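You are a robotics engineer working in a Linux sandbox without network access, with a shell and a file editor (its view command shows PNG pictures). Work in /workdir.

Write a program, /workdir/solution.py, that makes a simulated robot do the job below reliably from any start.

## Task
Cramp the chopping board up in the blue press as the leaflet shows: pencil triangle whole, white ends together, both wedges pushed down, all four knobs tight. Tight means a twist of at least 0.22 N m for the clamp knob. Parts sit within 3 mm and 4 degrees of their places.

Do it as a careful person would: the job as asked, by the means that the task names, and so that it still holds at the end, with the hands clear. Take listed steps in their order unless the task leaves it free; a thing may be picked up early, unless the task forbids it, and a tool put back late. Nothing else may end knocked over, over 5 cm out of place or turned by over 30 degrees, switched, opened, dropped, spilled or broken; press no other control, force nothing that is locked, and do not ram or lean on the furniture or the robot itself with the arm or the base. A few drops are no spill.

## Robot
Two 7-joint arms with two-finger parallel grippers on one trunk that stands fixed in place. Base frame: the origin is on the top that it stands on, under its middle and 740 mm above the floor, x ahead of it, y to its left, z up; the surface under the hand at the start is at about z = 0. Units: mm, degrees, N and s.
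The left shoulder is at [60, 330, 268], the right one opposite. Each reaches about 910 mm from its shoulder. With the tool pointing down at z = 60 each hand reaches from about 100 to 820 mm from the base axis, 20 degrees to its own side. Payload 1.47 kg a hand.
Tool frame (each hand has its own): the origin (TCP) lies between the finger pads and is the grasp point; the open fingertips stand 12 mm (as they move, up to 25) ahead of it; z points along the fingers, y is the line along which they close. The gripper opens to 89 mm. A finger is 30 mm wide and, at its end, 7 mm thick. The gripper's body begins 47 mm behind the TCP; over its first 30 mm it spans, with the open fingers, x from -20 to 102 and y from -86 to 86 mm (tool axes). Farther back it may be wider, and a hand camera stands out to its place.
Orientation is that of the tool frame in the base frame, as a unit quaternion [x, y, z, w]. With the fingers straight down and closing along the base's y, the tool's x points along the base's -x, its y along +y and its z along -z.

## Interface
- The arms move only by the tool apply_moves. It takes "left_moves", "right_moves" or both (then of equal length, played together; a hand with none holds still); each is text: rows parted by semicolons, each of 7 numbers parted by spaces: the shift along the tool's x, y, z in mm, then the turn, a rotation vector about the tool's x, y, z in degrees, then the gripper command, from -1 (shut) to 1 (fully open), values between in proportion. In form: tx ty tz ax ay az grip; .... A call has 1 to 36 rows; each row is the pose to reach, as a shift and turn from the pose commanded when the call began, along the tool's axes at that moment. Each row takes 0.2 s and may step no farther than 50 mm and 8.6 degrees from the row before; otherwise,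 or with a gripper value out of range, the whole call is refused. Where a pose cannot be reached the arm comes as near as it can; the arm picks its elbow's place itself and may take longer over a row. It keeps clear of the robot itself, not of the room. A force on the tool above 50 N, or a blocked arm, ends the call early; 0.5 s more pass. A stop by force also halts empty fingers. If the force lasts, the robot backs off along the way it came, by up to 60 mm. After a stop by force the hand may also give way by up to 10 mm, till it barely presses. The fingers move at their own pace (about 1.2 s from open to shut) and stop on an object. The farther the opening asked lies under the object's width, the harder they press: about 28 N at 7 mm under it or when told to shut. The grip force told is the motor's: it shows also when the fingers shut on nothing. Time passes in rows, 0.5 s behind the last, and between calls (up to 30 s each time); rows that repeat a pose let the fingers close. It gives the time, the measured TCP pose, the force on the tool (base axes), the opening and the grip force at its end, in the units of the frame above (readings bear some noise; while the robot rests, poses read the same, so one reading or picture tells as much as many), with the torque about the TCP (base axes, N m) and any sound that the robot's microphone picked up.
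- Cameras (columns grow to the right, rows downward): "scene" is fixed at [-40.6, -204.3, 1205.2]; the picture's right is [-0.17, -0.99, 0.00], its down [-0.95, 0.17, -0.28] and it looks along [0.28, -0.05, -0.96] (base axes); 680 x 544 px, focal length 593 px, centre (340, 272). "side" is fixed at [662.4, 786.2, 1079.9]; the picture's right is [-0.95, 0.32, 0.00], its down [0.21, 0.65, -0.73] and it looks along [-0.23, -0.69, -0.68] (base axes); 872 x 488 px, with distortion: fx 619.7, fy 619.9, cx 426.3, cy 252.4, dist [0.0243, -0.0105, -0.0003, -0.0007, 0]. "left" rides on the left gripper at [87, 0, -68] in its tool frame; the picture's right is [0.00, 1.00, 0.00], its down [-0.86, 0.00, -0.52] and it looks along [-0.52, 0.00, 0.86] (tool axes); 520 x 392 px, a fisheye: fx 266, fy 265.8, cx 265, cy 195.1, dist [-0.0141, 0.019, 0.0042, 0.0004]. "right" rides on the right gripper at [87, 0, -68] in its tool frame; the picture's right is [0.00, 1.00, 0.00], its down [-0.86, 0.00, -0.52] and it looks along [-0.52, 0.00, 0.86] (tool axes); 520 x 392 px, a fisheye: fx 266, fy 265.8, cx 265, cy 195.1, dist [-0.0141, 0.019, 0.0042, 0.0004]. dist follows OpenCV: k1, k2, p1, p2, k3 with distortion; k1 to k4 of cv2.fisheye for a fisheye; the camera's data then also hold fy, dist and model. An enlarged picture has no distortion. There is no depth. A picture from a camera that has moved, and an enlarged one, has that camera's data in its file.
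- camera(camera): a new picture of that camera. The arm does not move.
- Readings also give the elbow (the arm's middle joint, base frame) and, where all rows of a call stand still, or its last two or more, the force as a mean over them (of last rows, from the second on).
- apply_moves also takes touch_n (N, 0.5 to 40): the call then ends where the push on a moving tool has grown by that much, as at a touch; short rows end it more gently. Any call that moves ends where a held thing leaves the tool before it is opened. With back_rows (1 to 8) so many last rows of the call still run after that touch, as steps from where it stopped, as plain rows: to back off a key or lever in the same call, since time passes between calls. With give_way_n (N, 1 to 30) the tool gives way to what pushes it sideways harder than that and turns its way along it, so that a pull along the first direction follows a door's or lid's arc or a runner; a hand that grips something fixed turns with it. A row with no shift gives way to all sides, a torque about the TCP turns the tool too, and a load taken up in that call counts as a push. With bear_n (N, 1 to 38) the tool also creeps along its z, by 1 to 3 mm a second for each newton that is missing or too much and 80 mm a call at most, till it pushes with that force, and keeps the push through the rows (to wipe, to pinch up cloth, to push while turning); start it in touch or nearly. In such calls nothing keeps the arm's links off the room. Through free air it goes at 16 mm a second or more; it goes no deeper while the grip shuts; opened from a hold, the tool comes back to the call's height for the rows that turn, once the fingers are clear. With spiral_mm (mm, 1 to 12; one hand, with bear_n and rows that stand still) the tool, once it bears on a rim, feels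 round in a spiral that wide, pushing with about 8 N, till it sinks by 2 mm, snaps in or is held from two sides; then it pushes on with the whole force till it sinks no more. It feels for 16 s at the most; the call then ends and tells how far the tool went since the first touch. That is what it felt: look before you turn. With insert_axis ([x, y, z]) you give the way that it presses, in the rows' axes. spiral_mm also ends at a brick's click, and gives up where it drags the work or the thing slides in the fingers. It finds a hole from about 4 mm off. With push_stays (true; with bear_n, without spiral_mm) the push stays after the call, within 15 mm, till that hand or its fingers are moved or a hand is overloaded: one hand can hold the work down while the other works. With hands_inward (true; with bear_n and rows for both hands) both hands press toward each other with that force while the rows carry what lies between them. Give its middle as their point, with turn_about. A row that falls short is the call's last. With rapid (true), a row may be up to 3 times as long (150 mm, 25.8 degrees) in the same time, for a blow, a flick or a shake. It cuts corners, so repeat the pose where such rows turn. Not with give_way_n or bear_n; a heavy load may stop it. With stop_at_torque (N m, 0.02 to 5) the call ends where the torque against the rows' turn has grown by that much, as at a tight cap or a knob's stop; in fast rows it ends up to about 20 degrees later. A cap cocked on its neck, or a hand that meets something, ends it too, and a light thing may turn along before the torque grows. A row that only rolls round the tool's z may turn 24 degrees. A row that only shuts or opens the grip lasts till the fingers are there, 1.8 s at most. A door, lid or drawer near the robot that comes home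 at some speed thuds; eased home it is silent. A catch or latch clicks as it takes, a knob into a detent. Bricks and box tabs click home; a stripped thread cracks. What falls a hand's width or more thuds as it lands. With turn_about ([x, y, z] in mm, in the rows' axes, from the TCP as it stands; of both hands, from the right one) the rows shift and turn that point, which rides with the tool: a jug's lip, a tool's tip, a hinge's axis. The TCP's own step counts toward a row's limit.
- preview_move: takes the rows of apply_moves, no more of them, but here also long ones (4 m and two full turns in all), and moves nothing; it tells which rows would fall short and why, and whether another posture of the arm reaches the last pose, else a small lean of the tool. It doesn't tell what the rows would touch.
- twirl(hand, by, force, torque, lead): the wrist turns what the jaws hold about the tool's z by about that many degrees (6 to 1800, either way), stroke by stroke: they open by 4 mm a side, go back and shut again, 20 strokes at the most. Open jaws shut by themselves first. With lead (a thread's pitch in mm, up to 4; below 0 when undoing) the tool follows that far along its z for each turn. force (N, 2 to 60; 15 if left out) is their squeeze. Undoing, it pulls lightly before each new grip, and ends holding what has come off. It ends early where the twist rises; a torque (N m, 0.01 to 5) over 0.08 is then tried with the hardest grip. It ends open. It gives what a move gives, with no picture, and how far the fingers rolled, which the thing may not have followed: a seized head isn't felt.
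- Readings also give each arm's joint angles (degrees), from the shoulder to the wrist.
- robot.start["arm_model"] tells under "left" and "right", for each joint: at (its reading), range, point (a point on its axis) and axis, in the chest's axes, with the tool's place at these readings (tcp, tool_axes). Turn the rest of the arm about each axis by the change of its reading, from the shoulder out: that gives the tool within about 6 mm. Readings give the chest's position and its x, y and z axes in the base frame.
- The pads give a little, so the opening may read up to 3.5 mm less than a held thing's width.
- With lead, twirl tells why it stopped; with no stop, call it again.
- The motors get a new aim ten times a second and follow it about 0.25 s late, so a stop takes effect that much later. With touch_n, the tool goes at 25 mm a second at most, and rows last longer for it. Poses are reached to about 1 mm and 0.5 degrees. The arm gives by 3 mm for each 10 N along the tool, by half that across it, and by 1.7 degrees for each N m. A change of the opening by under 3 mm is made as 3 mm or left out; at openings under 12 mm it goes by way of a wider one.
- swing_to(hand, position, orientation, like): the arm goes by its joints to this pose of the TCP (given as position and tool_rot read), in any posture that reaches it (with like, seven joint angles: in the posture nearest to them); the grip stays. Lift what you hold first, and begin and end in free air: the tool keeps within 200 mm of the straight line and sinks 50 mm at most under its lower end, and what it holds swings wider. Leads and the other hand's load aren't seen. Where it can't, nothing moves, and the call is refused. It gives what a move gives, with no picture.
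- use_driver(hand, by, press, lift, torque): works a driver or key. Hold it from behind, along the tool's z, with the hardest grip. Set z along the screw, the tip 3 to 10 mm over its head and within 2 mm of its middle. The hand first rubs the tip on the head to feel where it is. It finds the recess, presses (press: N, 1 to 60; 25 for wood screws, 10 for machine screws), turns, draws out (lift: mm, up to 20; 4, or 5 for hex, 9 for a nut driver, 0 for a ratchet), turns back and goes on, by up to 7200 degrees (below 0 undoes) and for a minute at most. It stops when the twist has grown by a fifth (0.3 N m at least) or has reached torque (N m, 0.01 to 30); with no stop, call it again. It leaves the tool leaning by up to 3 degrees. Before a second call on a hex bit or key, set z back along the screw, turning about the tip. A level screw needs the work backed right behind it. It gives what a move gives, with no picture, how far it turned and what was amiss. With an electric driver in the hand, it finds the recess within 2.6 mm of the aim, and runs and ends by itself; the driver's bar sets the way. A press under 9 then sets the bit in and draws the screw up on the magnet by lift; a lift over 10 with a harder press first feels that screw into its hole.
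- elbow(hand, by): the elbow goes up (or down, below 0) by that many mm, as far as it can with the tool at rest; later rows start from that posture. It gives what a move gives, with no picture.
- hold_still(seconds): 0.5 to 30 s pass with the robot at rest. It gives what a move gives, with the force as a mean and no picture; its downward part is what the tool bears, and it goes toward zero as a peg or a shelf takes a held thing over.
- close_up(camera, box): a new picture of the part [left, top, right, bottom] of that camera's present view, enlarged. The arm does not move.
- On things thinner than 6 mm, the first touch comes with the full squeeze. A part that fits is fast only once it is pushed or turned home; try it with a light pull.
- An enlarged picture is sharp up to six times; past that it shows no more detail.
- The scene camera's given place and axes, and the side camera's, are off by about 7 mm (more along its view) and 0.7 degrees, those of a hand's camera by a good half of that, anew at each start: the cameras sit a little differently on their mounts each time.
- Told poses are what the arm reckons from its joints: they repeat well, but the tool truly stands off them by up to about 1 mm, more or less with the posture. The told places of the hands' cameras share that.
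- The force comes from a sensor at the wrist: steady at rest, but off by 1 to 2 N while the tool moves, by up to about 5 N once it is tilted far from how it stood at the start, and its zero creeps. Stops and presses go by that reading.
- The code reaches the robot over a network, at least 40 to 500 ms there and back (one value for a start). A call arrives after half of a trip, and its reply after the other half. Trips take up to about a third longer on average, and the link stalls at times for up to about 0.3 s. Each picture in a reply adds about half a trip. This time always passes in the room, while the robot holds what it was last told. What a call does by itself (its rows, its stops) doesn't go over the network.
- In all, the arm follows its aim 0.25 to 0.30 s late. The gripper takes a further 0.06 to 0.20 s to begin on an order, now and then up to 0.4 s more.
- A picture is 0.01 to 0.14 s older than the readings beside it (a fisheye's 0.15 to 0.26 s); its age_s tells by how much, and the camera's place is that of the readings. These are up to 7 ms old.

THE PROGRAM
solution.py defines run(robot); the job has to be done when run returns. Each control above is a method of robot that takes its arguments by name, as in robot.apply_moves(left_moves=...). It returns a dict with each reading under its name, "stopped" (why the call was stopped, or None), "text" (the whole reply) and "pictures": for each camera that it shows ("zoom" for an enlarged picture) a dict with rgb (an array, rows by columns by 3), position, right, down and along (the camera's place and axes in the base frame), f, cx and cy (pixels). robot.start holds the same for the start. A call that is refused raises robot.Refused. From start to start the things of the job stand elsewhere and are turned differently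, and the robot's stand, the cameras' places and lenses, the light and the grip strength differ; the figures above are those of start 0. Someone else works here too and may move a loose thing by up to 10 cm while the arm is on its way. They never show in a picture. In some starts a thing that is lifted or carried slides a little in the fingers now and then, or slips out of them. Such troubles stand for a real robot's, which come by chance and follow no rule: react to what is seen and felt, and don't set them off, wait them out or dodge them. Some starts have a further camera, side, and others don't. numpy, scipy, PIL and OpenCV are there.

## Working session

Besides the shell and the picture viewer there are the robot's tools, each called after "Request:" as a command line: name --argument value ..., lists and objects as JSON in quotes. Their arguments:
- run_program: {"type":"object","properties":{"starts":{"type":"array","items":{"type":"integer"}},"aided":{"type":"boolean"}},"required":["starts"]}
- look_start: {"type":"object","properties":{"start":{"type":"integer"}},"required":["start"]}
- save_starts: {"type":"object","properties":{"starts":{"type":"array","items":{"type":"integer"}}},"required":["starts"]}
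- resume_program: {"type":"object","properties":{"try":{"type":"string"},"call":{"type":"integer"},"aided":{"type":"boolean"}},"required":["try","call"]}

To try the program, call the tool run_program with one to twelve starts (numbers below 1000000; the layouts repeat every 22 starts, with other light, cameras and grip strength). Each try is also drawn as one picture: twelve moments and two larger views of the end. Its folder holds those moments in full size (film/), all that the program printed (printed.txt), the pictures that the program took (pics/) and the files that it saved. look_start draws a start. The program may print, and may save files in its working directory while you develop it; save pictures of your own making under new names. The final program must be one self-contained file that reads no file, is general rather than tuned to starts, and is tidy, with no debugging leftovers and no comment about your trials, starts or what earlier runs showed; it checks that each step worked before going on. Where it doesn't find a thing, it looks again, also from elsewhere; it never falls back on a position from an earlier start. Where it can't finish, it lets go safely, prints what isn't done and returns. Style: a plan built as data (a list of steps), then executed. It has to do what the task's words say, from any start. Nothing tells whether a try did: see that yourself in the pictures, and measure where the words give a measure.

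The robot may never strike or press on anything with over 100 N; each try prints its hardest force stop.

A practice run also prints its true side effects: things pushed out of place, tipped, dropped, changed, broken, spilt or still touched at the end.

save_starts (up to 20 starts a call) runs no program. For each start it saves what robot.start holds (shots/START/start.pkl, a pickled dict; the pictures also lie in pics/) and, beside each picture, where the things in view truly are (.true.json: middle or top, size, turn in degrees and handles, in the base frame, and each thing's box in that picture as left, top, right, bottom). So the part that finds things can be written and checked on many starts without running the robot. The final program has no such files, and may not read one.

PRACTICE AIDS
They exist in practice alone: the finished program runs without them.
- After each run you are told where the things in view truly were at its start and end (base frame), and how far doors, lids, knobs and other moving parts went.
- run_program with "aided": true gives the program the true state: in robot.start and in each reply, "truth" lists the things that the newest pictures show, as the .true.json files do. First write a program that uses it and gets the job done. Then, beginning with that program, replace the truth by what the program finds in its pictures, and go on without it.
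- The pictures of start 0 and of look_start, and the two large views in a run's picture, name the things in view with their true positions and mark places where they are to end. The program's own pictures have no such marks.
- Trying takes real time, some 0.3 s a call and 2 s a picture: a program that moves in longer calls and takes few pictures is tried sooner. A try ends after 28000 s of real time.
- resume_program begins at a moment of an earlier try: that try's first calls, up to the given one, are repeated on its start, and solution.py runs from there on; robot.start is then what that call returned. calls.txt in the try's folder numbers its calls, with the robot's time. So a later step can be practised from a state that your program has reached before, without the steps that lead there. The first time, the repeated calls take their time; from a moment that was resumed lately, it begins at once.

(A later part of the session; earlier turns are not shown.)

```bash
cd /workdir; cat src/e_job.py
```

```text
# ---------------------------------------------------------------- grasping

Grasp = namedtuple("Grasp", "score tool opening width at")
Style = namedtuple("Style", "offset leeway depth turns")
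STYLES = {"stave": Style(20, 40, 13, (0,)), "strip": Style(10, 60, 12, (0, 180)), "bar": Style(0, 20, 14, (0, 180)),
          "wedge": Style(0, 0, 18, (0, 180)), "knob": Style(0, 3, 13, tuple(range(0, 360, 15)))}
PAD = np.array([(x, 0, z) for x in np.arange(-13.5, 14, 3) for z in np.arange(-28.5, 0, 3)])
PLAYS = ((10, 0), (6, 0), (6, 3), (6, -3), (3.5, 0), (4, 2), (4, -2), (2, 0))
ON_END, ON_EDGE = ([turned(**{axis: angle}) for angle in (90, -90)] for axis in "yx")
TOPPLING = [turned(x=angle) for angle in (42, -42, 138, -138)]
# How a part can be put down: so that it ends upright, one turning move away from that, or two.
WAYS_DOWN = {"stave": ([np.eye(4)] + TOPPLING[:2], ON_END, ON_EDGE + [FLIPPED]),
             "strip": ([np.eye(4), FLIPPED], ON_END, ON_EDGE),
             "bar": ([np.eye(4), FLIPPED] + TOPPLING, [], ON_EDGE),
             "wedge": ([np.eye(4)], [turned(y=90 - WEDGE_SLOPE), turned(y=WEDGE_SLOPE - 90)] + ON_EDGE, [FLIPPED]),
             "knob": ([np.eye(4)], ON_END + [turned(y=64), turned(y=-64)], [FLIPPED])}


def finger_room(tool, opening, things):
    points, fingers = hand_points(tool, opening), gripper(opening).fingers
    corners = [moved(inv(tool) @ thing.at, thing.shape.corners) for thing in things]
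    return min([clearance(points, things, 8), 3 * points[:, 2].min()] + [fingers.distance(c).min() for c in corners])


def roomiest(options, things):
    """The best grasp that has room, from options of (cost, tool, width, the part's pose)."""
    best = None
    trials = [(min(play - abs(shift), 6) - option[0], play, shift, option) for option in options for play, shift in PLAYS]
    for bound, play, shift, (cost, tool, width, at) in sorted(trials, key=lambda trial: -trial[0]):
        if best and bound <= best.score:
            break
        way_in = tool, backed(tool, 45), raised(backed(tool, 45), max(CARRY_HEIGHT - 40 - tool[2, 3], 0))
        room = min(finger_room(near @ flat(y=shift), width + 2 * play, things) for near in way_in)
        score = min(bound, room - 0.5 - cost)
        if room > 0.8 and (best is None or score > best.score):
            best = Grasp(score, tool @ flat(y=shift), width + 2 * play, width, at)
    return best


def best_grasp(arm, part, depth=None, pitch=0):
    """The best grasp from above with which a part that is about upright can be put in the press."""
    style, (_, width, height) = STYLES[part.kind], part.shape.size
    depth, options = depth or style.depth, []
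    offsets = np.unique(np.linspace(-1, 1, 9 if style.leeway > 5 else 3) * style.leeway)
    for turn, offset, shallower in itertools.product(style.turns, offsets, (0, depth - 5.5)):
        at, tips = part.at @ flat(yaw=turn), depth - shallower - 0.13 * abs(pitch) - height / 2
        tool = backed(at @ DOWN @ pose((style.offset + offset, 0, tips), (0, pitch, 0)), fingertip(width))
        if tilt_of(at) < 30 and arm.reaches(tool) and arm.reaches(raised(tool, CARRY_HEIGHT - tool[2, 3])):
            cost = 0.8 * abs(offset) / max(style.leeway, 1) + 0.4 * shallower + 0.002 * abs(arm.polar(tool)[3])
            options.append((cost, tool, width, at))
    return roomiest(options, arm.obstacles(part))


def waists(part):
    """Where fingers can close on a part: its pose, a frame in it whose y is the closing line, and its width there."""
    at, size = part.at, part.shape.size
    if part.kind == "knob":
        heading = np.degrees(np.arctan2(at[2, 1], at[2, 0]))
        turns = range(0, 180, 30) if abs(at[2, 2]) > 0.9 else [0]
        return [(at @ flat(yaw=heading + turn), flat(z=6.5), size[1]) for turn in turns]
    if part.kind == "wedge":
        return [(at, flat(z=18), size[1]), (at, flat(z=18, yaw=90), 17.5)]
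    return [(at, flat(share * size[0]) @ turned(x=roll), size[1 + roll // 90])
            for share in (0, 0.15, -0.15, 0.3, -0.3) for roll in (0, 90)]


def ways_down(part, hold, width):
    """How a part that is held so can rest on the bench, each with the number of turning moves that it leaves to do."""
    for moves, rests in enumerate(WAYS_DOWN[part.kind]):
        for rest in rests:
            resting = raised(rest, -moved(rest, part.shape.corners)[:, 2].min())
            tool = resting @ inv(hold)
            if tilt_of(tool @ DOWN) < 62 and hand_points(tool, width)[:, 2].min() > 1:
                yield moves, resting


def come_to_rest(part, at):
    """Notes where a part ends up that is let go at that pose: a long one that leans topples over its lowest edge."""
    part.put(at)
    if part.shape.radius > 50 and 30 < tilt_of(part.at) < 60:
        corners = moved(part.at, part.shape.corners)
        edge = flat(*corners[np.argsort(corners[:, 2])[:2]].mean(0))
        part.at = edge @ flat(yaw=yaw_of(part.at)) @ turned(*-turn_of(part.at)) @ inv(edge) @ part.at


def loose_grasps(arm, part, most_moves=2):
    """Grasps at any slant that serve to put a part down again, as (moves left, grasp, resting), the best first."""
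    groups, things = {}, arm.obstacles(part)
    for (at, waist, width), sign in itertools.product(waists(part), (1, -1)):
        frame = at @ waist
        across = sign * frame[:3, 1]
        down = unit(across[2] * across - (0, 0, 1))
        frame[:3, :3] = np.array([np.cross(across, down), across, down]).T
        for pitch, aside, depth in itertools.product((0, *range(15, 56, 10), *range(-55, -14, 10)),
                                                     (0,) if part.shape.radius > 50 else (0, -8, 8), range(-6, 10, 3)):
            tips = frame @ turned(y=pitch) @ flat(aside, 0, depth)
            tool = backed(tips, fingertip(width))
            if tilt_of(tool @ DOWN) > 60 or not arm.reaches(tool):
                continue
            hold = inv(tool) @ at
            covered = 9 * (part.distance(moved(tips, PAD + (0, width / 2 - 1.5, 0))) < 0).sum()
            if (covered > 60 and GRIPPER_BODY.distance(moved(hold, part.shape.points)).min() > 5
                    and finger_room(tool, width, things) > 1.5):
                for moves, resting in ways_down(part, hold, width):
                    lean = max(tilt_of(tool @ DOWN), tilt_of(resting @ inv(hold) @ DOWN))
                    cost = 0.05 * lean + 0.03 * abs(waist[0, 3]) + 0.05 * abs(aside) + max(260 - covered, 0) / 80
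                    groups.setdefault((moves, tuple(resting.ravel()), sign), []).append((cost, tool, width, at))
    found = [(moves, roomiest(options, things), np.reshape(resting, (4, 4)))
             for (moves, resting, _), options in groups.items() if moves <= most_moves]
    return sorted((way for way in found if way[1]), key=lambda way: 7.5 * way[0] - way[1].score)


def pick_up(arm, part, grasp):
    arm.opening = grasp.opening
    arm.travel(arm.clear_of(grasp.tool))
    arm.grip(grasp.opening)
    if arm.feel(grasp.tool, 5, 5) and norm(arm.tool[:3, 3] - grasp.tool[:3, 3]) > 3:
        part.lose()
        raise Trouble(f"a finger met something beside the {part.name}")
    arm.grip(0)
    hold = inv(arm.tool) @ grasp.at
    hold[:3, :3], hold[1, 3] = (inv(grasp.tool) @ grasp.at)[:3, :3], 0
    if part.kind == "strip" and abs(arm.width + grasp.width - part.shape.size[1:].sum()) < 0.8:
        part.put(part.at @ turned(x=90))
        raise Trouble("the strip lies on another side than it seemed to")
    part.lose()
    if not -2.5 < arm.width - grasp.width < 1.3:
        raise Trouble(f"the fingers did not close on the {part.name} as they should")
    arm.held, arm.hold, arm.held_width = part, hold, arm.width
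    arm.lift(12)


def set_down(arm, at):
    part = arm.held
    arm.travel(arm.clear_of(arm.carrying(at)))
    arm.feel(arm.carrying(raised(at, -4)), 3, 1.5)
    arm.let_go(12)
    come_to_rest(part, at)
    arm.move(arm.clear_of(arm.tool), 15)


# ---------------------------------------------------------------- the job

SURVEY = {"left": [(520, -30), (340, -30), (340, 220), (520, 220)],
          "right": [(340, -780), (520, -780), (520, -530), (340, -560), (440, -280)]}
SURVEY_HEIGHT = 430.0
THREAD_TOP, THREAD_PITCH = 79.5, 1.25
SEATING, TIGHT = 0.09, 0.32


class Job:
    """The two arms at the bench, and the skills that the plan's steps use."""

    def __init__(self, robot):
        self.bench = Bench()
        self.arms = {side: Arm(robot, side, self.bench) for side in ARM_BASES}
        self.arm, self.part = self.arms["right"], None

    @property
    def press(self):
        return self.bench.press.at

    def use(self, side):
        """That arm, with the other one out of its way."""
        for arm in self.arms.values():
            if arm.side != side:
                arm.park()
        return self.arms[side]

    # -- finding things

    def overview(self, arm, yaw=0):
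        arm.opening, views = WIDE_OPEN, []
        for x, y in SURVEY[arm.side]:
            arm.travel(arm.viewpoint(x, y, SURVEY_HEIGHT, yaw, 25))
            views.append(arm.look())
        return views

    def survey(self):
        bench = self.bench
        views = {}
        for side, arm in self.arms.items():
            views[side] = self.overview(self.use(side))
            arm.eye.learn_tint(views[side])
        all_views = views["left"] + views["right"]
        bench.find_press(all_views)
        bench.find_leaflet(all_views)
        for side, over in (("left", (50, 130, 200)), ("right", (30, 0, 190))):
            arm = self.use(side)
            radius, bearing, height = arm.polar(bench.press.at @ flat(*over))[:3]
            for twist in (-120, 0, 120):
                arm.travel(arm.from_polar(radius, bearing, height, twist, 0, 0))
                views[side].append(arm.look())
            bench.press.at, fit = calibrate(arm.eye, views[side], bench.press.at)
            if fit.support < 0.7:
                raise Trouble(f"the {side} camera does not see the press well")
        bench.find_leaflet(all_views)
        bench.find_rack(all_views)
        bench.find_parts(bench.parts, all_views, WHOLE_AREA)
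        bench.mark_border()

    def nearest_arm(self, point):
        return self.use("right" if norm(point[:2] - ARM_BASES["right"]) < 700 else "left")

    def search_near(self, part, point):
        """Looks round that point for the part, however it lies, and then once more from closer by."""
        views = []
        for height, reach, first in ((320, 170, 0), (170 + 0.7 * part.shape.radius, 30, 60)):
            arm = self.nearest_arm(point)
            for bearing in np.radians(first + np.array([0, 120, 240])):
                views.append(arm.look_at(point + 85 * np.array([np.cos(bearing), np.sin(bearing), 0]), 0, height))
                self.bench.refresh(views[-1])
            found = self.bench.find_fallen(part, views, around(point, reach + part.shape.radius))
            if not found or found[0][0] < 0.8 * GOOD_FIT:
                return False
            point = found[0][1][:3, 3]
        part.put(found[0][1])
        return True

    def search(self, part):
        """Looks for a part that is not where it was: close by first, then over the whole bench."""
        bench = self.bench
        if part.last_seen is not None and self.search_near(part, part.last_seen[:3, 3]):
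            return
        views = [view for side in self.arms for view in self.overview(self.use(side), 20)]
        bench.find_parts(bench.parts, views, WHOLE_AREA)
        if part.at is not None:
            return
        tried = []
        for _, at in bench.find_fallen(part, views, WHOLE_AREA):
            if len(tried) < 3 and all(norm(at[:3, 3] - point) > 100 for point in tried):
                tried.append(at[:3, 3])
                if self.search_near(part, tried[-1]):
                    return
        raise Trouble(f"the {part.name} is not to be found")

    def locate(self, arm, part, yaw):
        """Takes a close look at the part and its neighbours; tells whether it is still there."""
        before = part.at
        height = max(230, 0.95 * part.shape.size[0]) + max(part.top() - 60, 0)
        self.bench.refresh(self.use(arm.side).look_at(part.at[:3, 3], yaw, height))
        return part.at is not None and norm(part.at[:3, 3] - before[:3, 3]) < 15

    # -- fetching parts

    def choose(self, name, **grasping):
        """The step's part: the loose one of that name that is easiest to take. One that is lost is looked for."""
        def trouble(part):
            if part.at is None:
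                return 1e6
            grasp = best_grasp(self.arm, part, **grasping)
            return norm(part.at[:2, 3] - self.arm.base) + (3000 if grasp is None else 200 * max(3 - grasp.score, 0))
        if self.part is None:
            self.part = min((part for part in self.bench.parts if part.name == name and part.place is None), key=trouble)
        if self.part.at is None:
            self.search(self.part)
        return self.part

    def fetch(self, name, **grasping):
        """Takes a part up in the right hand; one that it can't take is first moved or turned."""
        arm = self.arm
        for _ in range(8):
            part = self.choose(name, **grasping)
            grasp = best_grasp(arm, part, **grasping)
            if grasp is None:
                self.rearrange(part, grasping)
            elif self.locate(arm, part, yaw_of(grasp.tool)) and (grasp := best_grasp(arm, part, **grasping)):
                return pick_up(arm, part, grasp)
        raise Trouble(f"the {name} can't be taken hold of")

    def spare_place(self, arm, part, hold, resting, moves, grasping):
        """A free place where the arm can put the part down so, and from which the right hand can go on with it."""
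        def serves(at, room):
            there = Thing(part.name, part.kind, part.shape)
            come_to_rest(there, at)
            if moves:
                return any(grasp.score > 0.5 for _, grasp, _ in loose_grasps(self.arm, there, moves - 1))
            grasp = best_grasp(self.arm, there, **grasping)
            return grasp and grasp.score > min(room / 8, 4.5) and self.arm.reaches(raised(grasp.tool, 170))

        def reachable(at):
            tool = at @ inv(hold)
            handy = 370 < self.arm.polar(at)[0] < 540 and norm((at - part.last_seen)[:2, 3]) > 45
            return ((handy or not moves) and arm.reaches(tool) and arm.reaches(raised(tool, 140))
                    and arm.room(raised(tool, 25), 12, hold, part) >= 12
                    and finger_room(raised(tool, 3), opening, things) >= 3)
        lying, opening = part.at, np.ptp(moved(hold, part.shape.corners)[:, 1]) + 14
        part.lose()
        things = self.bench.things()
        places = ((at, room) for room in (60, 36, 12) for at in self.bench.free_places(part, resting, room) if reachable(at))
        place = next((at for at, room in itertools.islice(places, 60 if moves else None) if serves(at, room)), None)
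        part.at = lying
< truncated lines 293-409 >
...       drop = floor - (arm.carrying(place) @ pose((0, 0, fingertip(arm.width))))[2, 3]

        def over(x, y, z):
            return arm.carrying(self.press @ flat(x, y, max(z, drop)) @ place)
        arm.move(over(-back, -max(gap, 4), 27))
        height = arm.held_at()[2, 3] - place[2, 3] + 2 if arm.feel(over(-back, -max(gap, 4), 4), 3) else 4
        if height > max(drop + 5, 13):
            raise Trouble(f"the {part.name} met something above the rails")
        if back and not arm.feel(over(7, -gap, height), 3, 1):
            raise Trouble(f"the {part.name} did not reach the back fence")
        arm.feel(over(self.in_press(arm.held_at())[0, 3] - 1 if back else 0, -gap, -3), 3, 1.5)
        arm.let_go(3.5)
        arm.lift(45)

    def shove(self, part, place, gap, x):
        """Pushes the part toward the side fence with one fingertip, from that gap to its place."""
        arm, face = self.arm, place[1, 3] - part.shape.size[1] / 2
        start, depth = face - gap - 2.5, place[2, 3] + part.shape.size[2] / 2 - 5
        arm.opening = 80

        def tip_at(y, z):
            return self.press @ flat(x, y, z) @ finger
        for pitch in (0, 8, 15):
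            finger = turned(y=pitch) @ turned(x=12) @ DOWN @ pose((0, -arm.opening / 2, -fingertip(arm.opening)))
            if arm.reaches(tip_at(face + 5, depth - 10)):
                break
        arm.travel(tip_at(start, 100), 0)
        arm.move(tip_at(start, 66))
        arm.grip(arm.opening)
        if arm.feel(tip_at(start, depth), 4) and (arm.tool @ inv(finger))[2, 3] > depth + 2:
            raise Trouble(f"the finger did not get behind the {part.name}")
        arm.feel(tip_at(face + 5, depth), 5, 2)
        reached = self.in_press(arm.tool @ inv(finger))[1, 3]
        part.at = self.press @ flat(y=reached - face) @ place
        arm.follow([tip_at(reached - 2, depth + up) for up in (2, 20, 45)])
        return face - reached

    def lay(self, name, y, depth, gap, floor=0, shoves=(0,)):
        arm, part = self.arm, self.choose(name, depth=depth)
        place = flat(0, y, RAIL_TOP + part.shape.size[2] / 2)
        if self.lies_near(part, place, (25, 30, 1.5, 6)):
            self.drag(self.use("right"), part, (self.press @ flat(y=-1) @ place - part.at)[:3, 3] * (1, 1, 0))
        else:
            self.fetch(name, depth=depth)
            self.lower_onto_rails(place, gap, floor)
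        for _ in range(3):
            for x in shoves:
                self.shove(part, place, max(gap, 10), x)
            self.inspect(part, place)
            if self.lies_near(part, place, (2.2, 2.2, 1, 1.5)):
                return self.done(part, place)
            self.drag(arm, part, (self.press @ place - part.at)[:3, 3] * (1, 1, 0))
        raise Trouble(f"the {part.name} does not lie at its place")

    def true_up(self):
        """Looks at each laid stave and strip once more, and slides any whose ends have got out of line."""
        for part in sorted((part for part in self.bench.parts if part.place is not None), key=lambda part: part.place[1, 3]):
            for _ in range(3):
                self.inspect(part, part.place, 0.35)
                off = self.offset(part, part.place)[0]
                if abs(off) < 2.2:
                    break
                self.drag(self.arm, part, -off * self.press[:3, 0])
            else:
                raise Trouble(f"the {part.name} does not get into line")

    # -- wedges

    def wedge(self, x):
        arm, part = self.arm, self.choose("wedge")
        place = flat(x, -134, 21, -90) @ turned(y=WEDGE_SLOPE) @ flat(z=30)

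        def over(height, y=0):
            return arm.carrying(self.press @ flat(y=y) @ place @ flat(z=height))
        self.fetch("wedge")
        arm.travel(over(55))
        arm.check_hold()
        for y in (0, -1.5, 1.5, -3, 3):
            arm.move(over(35, y))
            arm.feel(over(2, y), 4, 2)
            if arm.held_at()[2, 3] < place[2, 3] + 22:
                break
        else:
            raise Trouble("the wedge does not enter the gap")
        arm.press(over(2), 9)
        arm.let_go(10)
        arm.lift(40)
        self.done(part, place)

    def on_wedge(self, at, depth, opening):
        """The tool pose with the fingertips that far below the top of a wedge."""
        tools = [backed(at @ flat(z=30 - depth, yaw=turn) @ DOWN, fingertip(opening)) for turn in (0, 180)]
        return min(tools, key=lambda tool: abs(self.arm.polar(tool)[3]))

    def push_down(self, wedge):
        """Presses the wedge home with shut fingers; returns how far it then stands above its place."""
        arm, tool = self.arm, self.on_wedge(self.press @ wedge.place, 0, 0)
        arm.opening = 0
        arm.travel(backed(tool, 30))
        arm.grip(0)
        if not arm.feel(backed(tool, -8), 2, 1.5):
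            raise Trouble("the wedge is not felt at its place")
        arm.press(raised(tool, -1), 42, 5)
        height = arm.tool[2, 3] - tool[2, 3]
        arm.lift(25)
        return height

    def slide_wedge(self, wedge, by):
        """Takes a driven wedge by its head and slides it along the gap."""
        arm, tool = self.arm, self.on_wedge(wedge.at, 8, 30)
        arm.opening = 40
        arm.travel(backed(tool, 25))
        arm.grip(40)
        if not arm.feel(tool, 5):
            arm.grip(0)
            arm.press(flat(*by * self.press[:3, 0]) @ arm.tool, 35, 2, np.sign(by) * self.press[:3, 0])
            arm.grip(40)
        arm.lift(25)

    def seat_wedges(self):
        """Sees that both wedges stand at their places, and presses them home."""
        wedges = [part for part in self.bench.parts if part.kind == "wedge"]
        for wedge in wedges:
            self.push_down(wedge)
            for _ in range(3):
                self.inspect(wedge, wedge.place, 0.35)
                off = self.offset(wedge, wedge.place)[0]
                if abs(off) < 2:
                    break
                self.slide_wedge(wedge, -off)
        if max(self.push_down(wedge) for wedge in wedges) > 1.5:
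            raise Trouble("a wedge does not go down")

    # -- bars

    def over_studs(self, place):
        """Lowers the held bar over its studs; where it catches on them, it is rubbed to and fro till it goes on."""
        arm, entered = self.arm, STUD_TOP - BOARD_TOP - 6

        def over(height, x=0, y=0):
            return arm.carrying(self.press @ flat(x, aside + y, height) @ place)

        def height():
            return arm.held_at()[2, 3] - place[2, 3]

        def rub(level, x, y):
            arm.follow([over(level, x * k / 3, y * k / 3) for k in (0, 1, 2, 3, 3, 2, 1, 0, -1, -2, -3, -3, -2, -1, 0)])
        for aside in sorted(np.arange(-5, 6) * 1.7, key=abs):
            arm.travel(over(entered + 16), 0)
            if arm.feel(over(entered), 4, 2):
                rub(height() - 2, 3, 0)
                if arm.feel(over(entered), 4, 2):
                    continue
            rub(entered, 2.5, 0)
            for stroke in ((0, 2.5), (2.5, 0), (0, 3.5), (0, 0)):
                arm.feel(over(-4), 7, 2.5)
                if height() < 4:
                    return
                rub(height() - 2, *stroke)
            break
        arm.move(over(entered + 16), 5)
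        raise Trouble("the bar does not go over the studs")

    def bar(self, x, pitch):
        arm, part = self.arm, self.choose("bar", pitch=pitch)
        place = flat(x, 0, (BOARD_TOP + BAR_TOP) / 2, -90)

        if not self.lies_near(part, place, (3, 3, 4, 2)):
            self.fetch("bar", pitch=pitch)
            self.over_studs(place)
            arm.let_go(10)
            arm.lift(50)
        self.inspect(part, place)
        if not self.lies_near(part, place, (3, 4, 1, 1)):
            part.lose()
            raise Trouble("the bar does not lie at its place")
        self.done(part, place)

    # -- knobs

    def on_stud(self, x, y, bottom):
        """Tool poses that hold a knob on that stud, as a function of the twist, and how far the twist may go."""
        tool = self.press @ flat(x, y, bottom + 30 - STYLES["knob"].depth + fingertip(35))
        radius, bearing, height = self.arm.polar(tool)[:3]

        def twisted(twist):
            return self.arm.from_polar(radius, bearing, height, twist, 0, 0)
        hand = gripper(45).points
        limit = next(limit for limit in range(150, 0, -10) if all(
            clearance(moved(twisted(twist), hand), COLUMNS + [self.bench.leaflet], 12) >= 12
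            for twist in range(-limit, limit + 1, 10)))
        return twisted, limit

    def start_knob(self, x, y):
        self.fetch("knob")
        arm, part = self.arm, self.part
        twisted, limit = self.on_stud(x, y, STUD_TOP)

        def over(height, twist, shift=(0, 0)):
            knob = self.press @ flat(x + shift[0], y + shift[1], STUD_TOP + 15 + height)
            return arm.carrying(flat(*knob[:3, 3], yaw_of(twisted(twist))))
        arm.travel(over(25, limit))
        arm.check_hold()
        for shift in ((0, 0), (1.5, 0), (-1.5, 0), (0, 1.5), (0, -1.5)):
            arm.travel(over(8, limit, shift))
            if not arm.feel(over(-9, limit, shift), 3, 1.5):
                raise Trouble("the knob does not meet the stud")
            arm.bear(4)
            height = arm.held_at()[2, 3] - STUD_TOP - 15
            arm.follow([over(height, twist, shift) for twist in np.linspace(limit, -limit, 40)[1:]], 0, bear_n=4)
            if arm.feel(raised(arm.tool, 6), 7, 1):
                break
        else:
            raise Trouble("the knob does not take to the thread")
        arm.let_go(10)
        self.done(part, flat(x, y, BAR_TOP + 15))
        part.height = THREAD_TOP - THREAD_PITCH * limit / 180

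    def knob_on(self, x, y):
        return next(part for part in self.bench.parts
                    if part.kind == "knob" and part.place is not None and np.allclose(part.place[:2, 3], (x, y)))

    def take_knob(self, knob, twist):
        """Grips a knob on its stud, with the hand twisted so."""
        arm, (twisted, _) = self.arm, self.on_stud(*knob.place[:2, 3], knob.height)
        if norm(arm.tool[:2, 3] - twisted(0)[:2, 3]) > 6:
            arm.opening = 45
            arm.travel(raised(twisted(twist), 25))
            arm.grip(45)
        else:
            arm.grip(45)
            arm.roll(arm.polar(arm.tool)[3] - twist, 24)
            arm.move(raised(twisted(twist), 3))
        if arm.feel(twisted(twist), 5) and arm.tool[2, 3] > twisted(0)[2, 3] + 3:
            raise Trouble("a finger met the knob's top")
        arm.grip(0)
        if abs(arm.width - 34.5) > 2.5:
            raise Trouble("the knob is not felt on its stud")

    def wind(self, knob, depth, step):
        """Turns a knob in strokes by that depth, down or up; tells whether it met something on the way down."""
        arm, goal = self.arm, knob.height - depth
        limit = self.on_stud(*knob.place[:2, 3], knob.height)[1]
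        while abs(knob.height - goal) > 0.03:
            stroke = np.clip(360 * (knob.height - goal) / THREAD_PITCH, -2 * limit, 2 * limit)
            self.take_knob(knob, stroke / 2)
            met = arm.roll(stroke, step, **({"stop_at_torque": SEATING} if depth > 0 else {}))
            if met:
                met = arm.roll(18, 2, stop_at_torque=SEATING)
                stroke = stroke / 2 - arm.polar(arm.tool)[3]
            knob.height -= THREAD_PITCH * stroke / 360
            if met:
                return True
        return False

    def leave_knob(self):
        self.arm.grip(45)
        self.arm.lift(40)

    def run_down(self, x, y):
        knob = self.knob_on(x, y)
        self.wind(knob, knob.height - BAR_TOP - 0.8, 24)
        self.leave_knob()

    def even_up(self, x):
        """Seats both knobs of a bar so that it lies flat: the first to meet it tips it, and is eased off again."""
        first, second = self.knob_on(x, -STUD_Y), self.knob_on(x, STUD_Y)
        for knob in (first, second):
            if not self.wind(knob, 5, 9):
                raise Trouble("a knob does not meet its bar")
            if knob is first:
                self.wind(first, min(first.height - second.height, 0) / 6 - 0.08, 9)
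            self.leave_knob()

    def tighten(self, x, y):
        arm, knob = self.arm, self.knob_on(x, y)
        for _ in range(4):
            self.take_knob(knob, 60)
            twists = [0, 0]
            arm.roll(90, 2.5, stop_at_torque=0.6 * TIGHT)
            while arm.polar(arm.tool)[3] > -60:
                arm.roll(3, 1.5)
                twists.append(arm.moment[2])
                if np.median(twists[-3:]) > TIGHT or (np.array(twists) > 0.8 * TIGHT).sum() > 12:
                    return self.leave_knob()
        raise Trouble("a knob does not get tight")

    def withdraw(self):
        for arm in self.arms.values():
            if arm.held:
                arm.feel(raised(arm.tool, -arm.tool[2, 3]), 3)
                arm.let_go(14)
                arm.lift(60)
            arm.opening = WIDE_OPEN
            arm.park()


# ---------------------------------------------------------------- the plan

Step = namedtuple("Step", "what skill details")
STUDS = [(x, y) for x in (STUD_X, -STUD_X) for y in (STUD_Y, -STUD_Y)]
PLAN = [
    Step("survey the bench", Job.survey, {}),
    Step("lay a strip at the side fence", Job.lay, dict(name="strip", y=134, depth=12, gap=16.5)),
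    *[Step(f"lay stave {k + 1}", Job.lay, dict(name=f"stave {k + 1}", y=STAVE_PLACES[k], depth=13, gap=16.5))
      for k in range(5)],
    Step("lay stave 6", Job.lay, dict(name="stave 6", y=STAVE_PLACES[5], depth=9, gap=10.5, floor=45.5)),
    Step("lay the second strip", Job.lay, dict(name="strip", y=-122, depth=6.5, gap=1, floor=51, shoves=(76, -76))),
    Step("see that the ends are in line", Job.true_up, {}),
    Step("drive the back wedge", Job.wedge, dict(x=34)),
    Step("drive the front wedge", Job.wedge, dict(x=-34)),
    Step("push both wedges down", Job.seat_wedges, {}),
    Step("put on the back bar", Job.bar, dict(x=STUD_X, pitch=0)),
    Step("put on the front bar", Job.bar, dict(x=-STUD_X, pitch=25)),
    Step("see that the wedges are still home", Job.seat_wedges, {}),
    *[Step(what, skill, dict(x=x, y=y)) for x, y in STUDS
      for what, skill in (("start a knob on its stud", Job.start_knob), ("run the knob down", Job.run_down))],
    *[Step("seat a bar's knobs evenly", Job.even_up, dict(x=x)) for x in (STUD_X, -STUD_X)],
    *[Step("tighten a knob", Job.tighten, dict(x=x, y=y)) for x, y in 2 * STUDS[::-1]],
    Step("take the hands away", Job.withdraw, {}),
]
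ATTEMPTS = 8


def run(robot):
    job = Job(robot)
    for number, step in enumerate(PLAN):
        if not any((tries == 0 or attempt(job.recover)) and attempt(step.skill, job, **step.details)
                   for tries in range(ATTEMPTS)):
            attempt(job.withdraw)
            print("Not done:", "; ".join(step.what for step in PLAN[number:]))
            return
    print("The board is cramped up.")
```

```bash
cd /workdir; sed -n 290,412p src/e_job.py
```

```text
        places = ((at, room) for room in (60, 36, 12) for at in self.bench.free_places(part, resting, room) if reachable(at))
        place = next((at for at, room in itertools.islice(places, 60 if moves else None) if serves(at, room)), None)
        part.at = lying
        return place

    def rearrange(self, part, grasping):
        """Moves a part to a better place, and turns it toward upright as far as one grasp allows."""
        def plan(arms):
            ways = [(7.5 * moves - grasp.score + 3 * rank, arm, moves, grasp, resting)
                    for rank, arm in enumerate(arms) for moves, grasp, resting in loose_grasps(arm, part)[:8]]
            for _, arm, moves, grasp, resting in sorted(ways, key=lambda way: way[0]):
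                place = self.spare_place(arm, part, inv(grasp.tool) @ grasp.at, resting, moves, grasping)
                if place is not None:
                    return arm, grasp, place
        move = plan(sorted(self.arms.values(), key=lambda arm: norm(part.at[:2, 3] - arm.base) - 150 * arm.handed))
        arm = move[0] if move else self.nearest_arm(part.at[:3, 3])
        if not self.locate(arm, part, yaw_of(part.at)):
            return
        if move is None:
            self.loosen(part)
        elif move := plan([arm]):
            pick_up(arm, part, move[1])
            set_down(arm, move[2])

    def drag(self, arm, part, way):
        """Slides a part by that way, with the shut fingertips pressed on its top."""
        middle = np.array(part.at[:3, 3])
        line = middle + np.outer(np.arange(40), (0, 0, 1))
        tips = flat(*line[part.distance(line) < 0][-1], yaw_of(part.at)) @ DOWN
        arm.opening = 0
        tools = (backed(tips @ flat(yaw=turn) @ turned(y=pitch), fingertip(0))
                 for pitch in (0, 20, -20) for turn in (0, 180, 90, -90))
        tool = next((tool for tool in tools if arm.reaches(tool) and arm.reaches(flat(*way) @ tool)
                     and arm.room(raised(tool, 12), 4) >= 4), None)
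        if tool is None:
            raise Trouble(f"the {part.name} is out of reach")
        arm.travel(raised(tool, 25))
        arm.grip(0)
        arm.feel(raised(tool, -8), 2, 1.5)
        arm.bear(7)
        arm.follow(arm.line(arm.tool, flat(*way) @ arm.tool, 2), bear_n=7)
        arm.lift(30)
        part.at = flat(*way) @ part.at

    def loosen(self, part):
        """Drags a part that leaves the fingers no room to where it has the most."""
        arm, things, lying = self.nearest_arm(part.at[:3, 3]), self.bench.things(part), part.at
        core = moved(lying, part.shape.points * (1 - 3 / part.shape.size))
        core = core[core[:, 2] > core[:, 2].min() + 4]

        def gain(way):
            part.at = flat(*way) @ lying
            if (min(clearance(core + share * way, things, 1) for share in np.linspace(0.2, 1, 6)) <= 0
                    or self.bench.inside(part.at[:2, 3]) < min(self.bench.inside(lying[:2, 3]), 0)):
                return -100
            grasp = best_grasp(arm, part)
            return (clearance(core + way, things) - 0.05 * norm(way) + 10 * (arm.polar(part.at)[0] > 230)
                    + (20 + 2 * grasp.score if grasp else 0))
        way = max((flat(yaw=yaw_of(lying) + turn)[:3, 0] * length
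                   for turn in range(0, 360, 45) for length in (12, 25, 50, 90, 140)), key=gain)
        part.at = lying
        self.drag(arm, part, way)
        part.lose()

    def put_aside(self, arm):
        """Puts the held part down, to be looked at afresh: it may not have sat in the fingers as it seemed to."""
        part = arm.held
        for moves, resting in ways_down(part, arm.hold, arm.width):
            place = self.spare_place(arm, part, arm.hold, resting, moves, {})
            if place is not None:
                set_down(arm, place)
                return part.lose()
        raise Trouble(f"there is no free place for the {part.name}")

    def recover(self):
        """After trouble, gets both hands empty and clear of the work."""
        for arm in self.arms.values():
            if not attempt(arm.retreat) and arm.tool[2, 3] > CARRY_HEIGHT:
                arm.unwind(arm.high_pose())
            if arm.held:
                self.put_aside(arm)

    # -- checking

    def in_press(self, at):
        return inv(self.press) @ at

    def offset(self, part, place):
        """How far the part is from its place: along the press's x, y and z, and by which angle."""
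        at = self.in_press(part.at)
        turns = (0,) if part.kind == "stave" else (0, 180)
        return *(at - place)[:3, 3], min(norm(turn_of(inv(place) @ at @ flat(yaw=turn))) for turn in turns)

    def lies_near(self, part, place, leeway):
        return (np.abs(self.offset(part, place)) < leeway).all()

    def inspect(self, part, place, least=0.6):
        """Looks how a part in the press lies."""
        at = self.press @ place
        view = self.use("right").look_at(at[:3, 3], yaw_of(at) + 90, max(260, 0.8 * part.shape.size[0]))
        blockers = self.bench.near(at, part.shape.radius, part)
        fits = [settle(part.shape, at @ flat(*shift), [view], (4, 3, 2, 1.5), blockers)
                for shift in ((0, 0), (0, -4), (0, -9), (0, 6), (-7, 0), (-15, 0), (7, 0))]
        part.at, fit = max(fits, key=lambda found: found[1].support + 0.04 * (found is fits[0]))
        if fit.support < least:
            part.lose()
            raise Trouble(f"the {part.name} is not seen at its place")

    def done(self, part, place):
        part.place, part.at, self.part = place, self.press @ place, None

    # -- strips and staves

    def lower_onto_rails(self, place, gap, floor):
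        """Lays the held part down that far from its place; the fingertips stay above the floor height."""
        arm, part = self.arm, self.arm.held
        back = 4 if part.kind == "stave" else 0
        arm.travel(arm.carrying(self.press @ flat(-back, -gap, 70) @ place))
        arm.check_hold()
        drop = floor - (arm.carrying(place) @ pose((0, 0, fingertip(arm.width))))[2, 3]

        def over(x, y, z):
            return arm.carrying(self.press @ flat(x, y, max(z, drop)) @ place)
```

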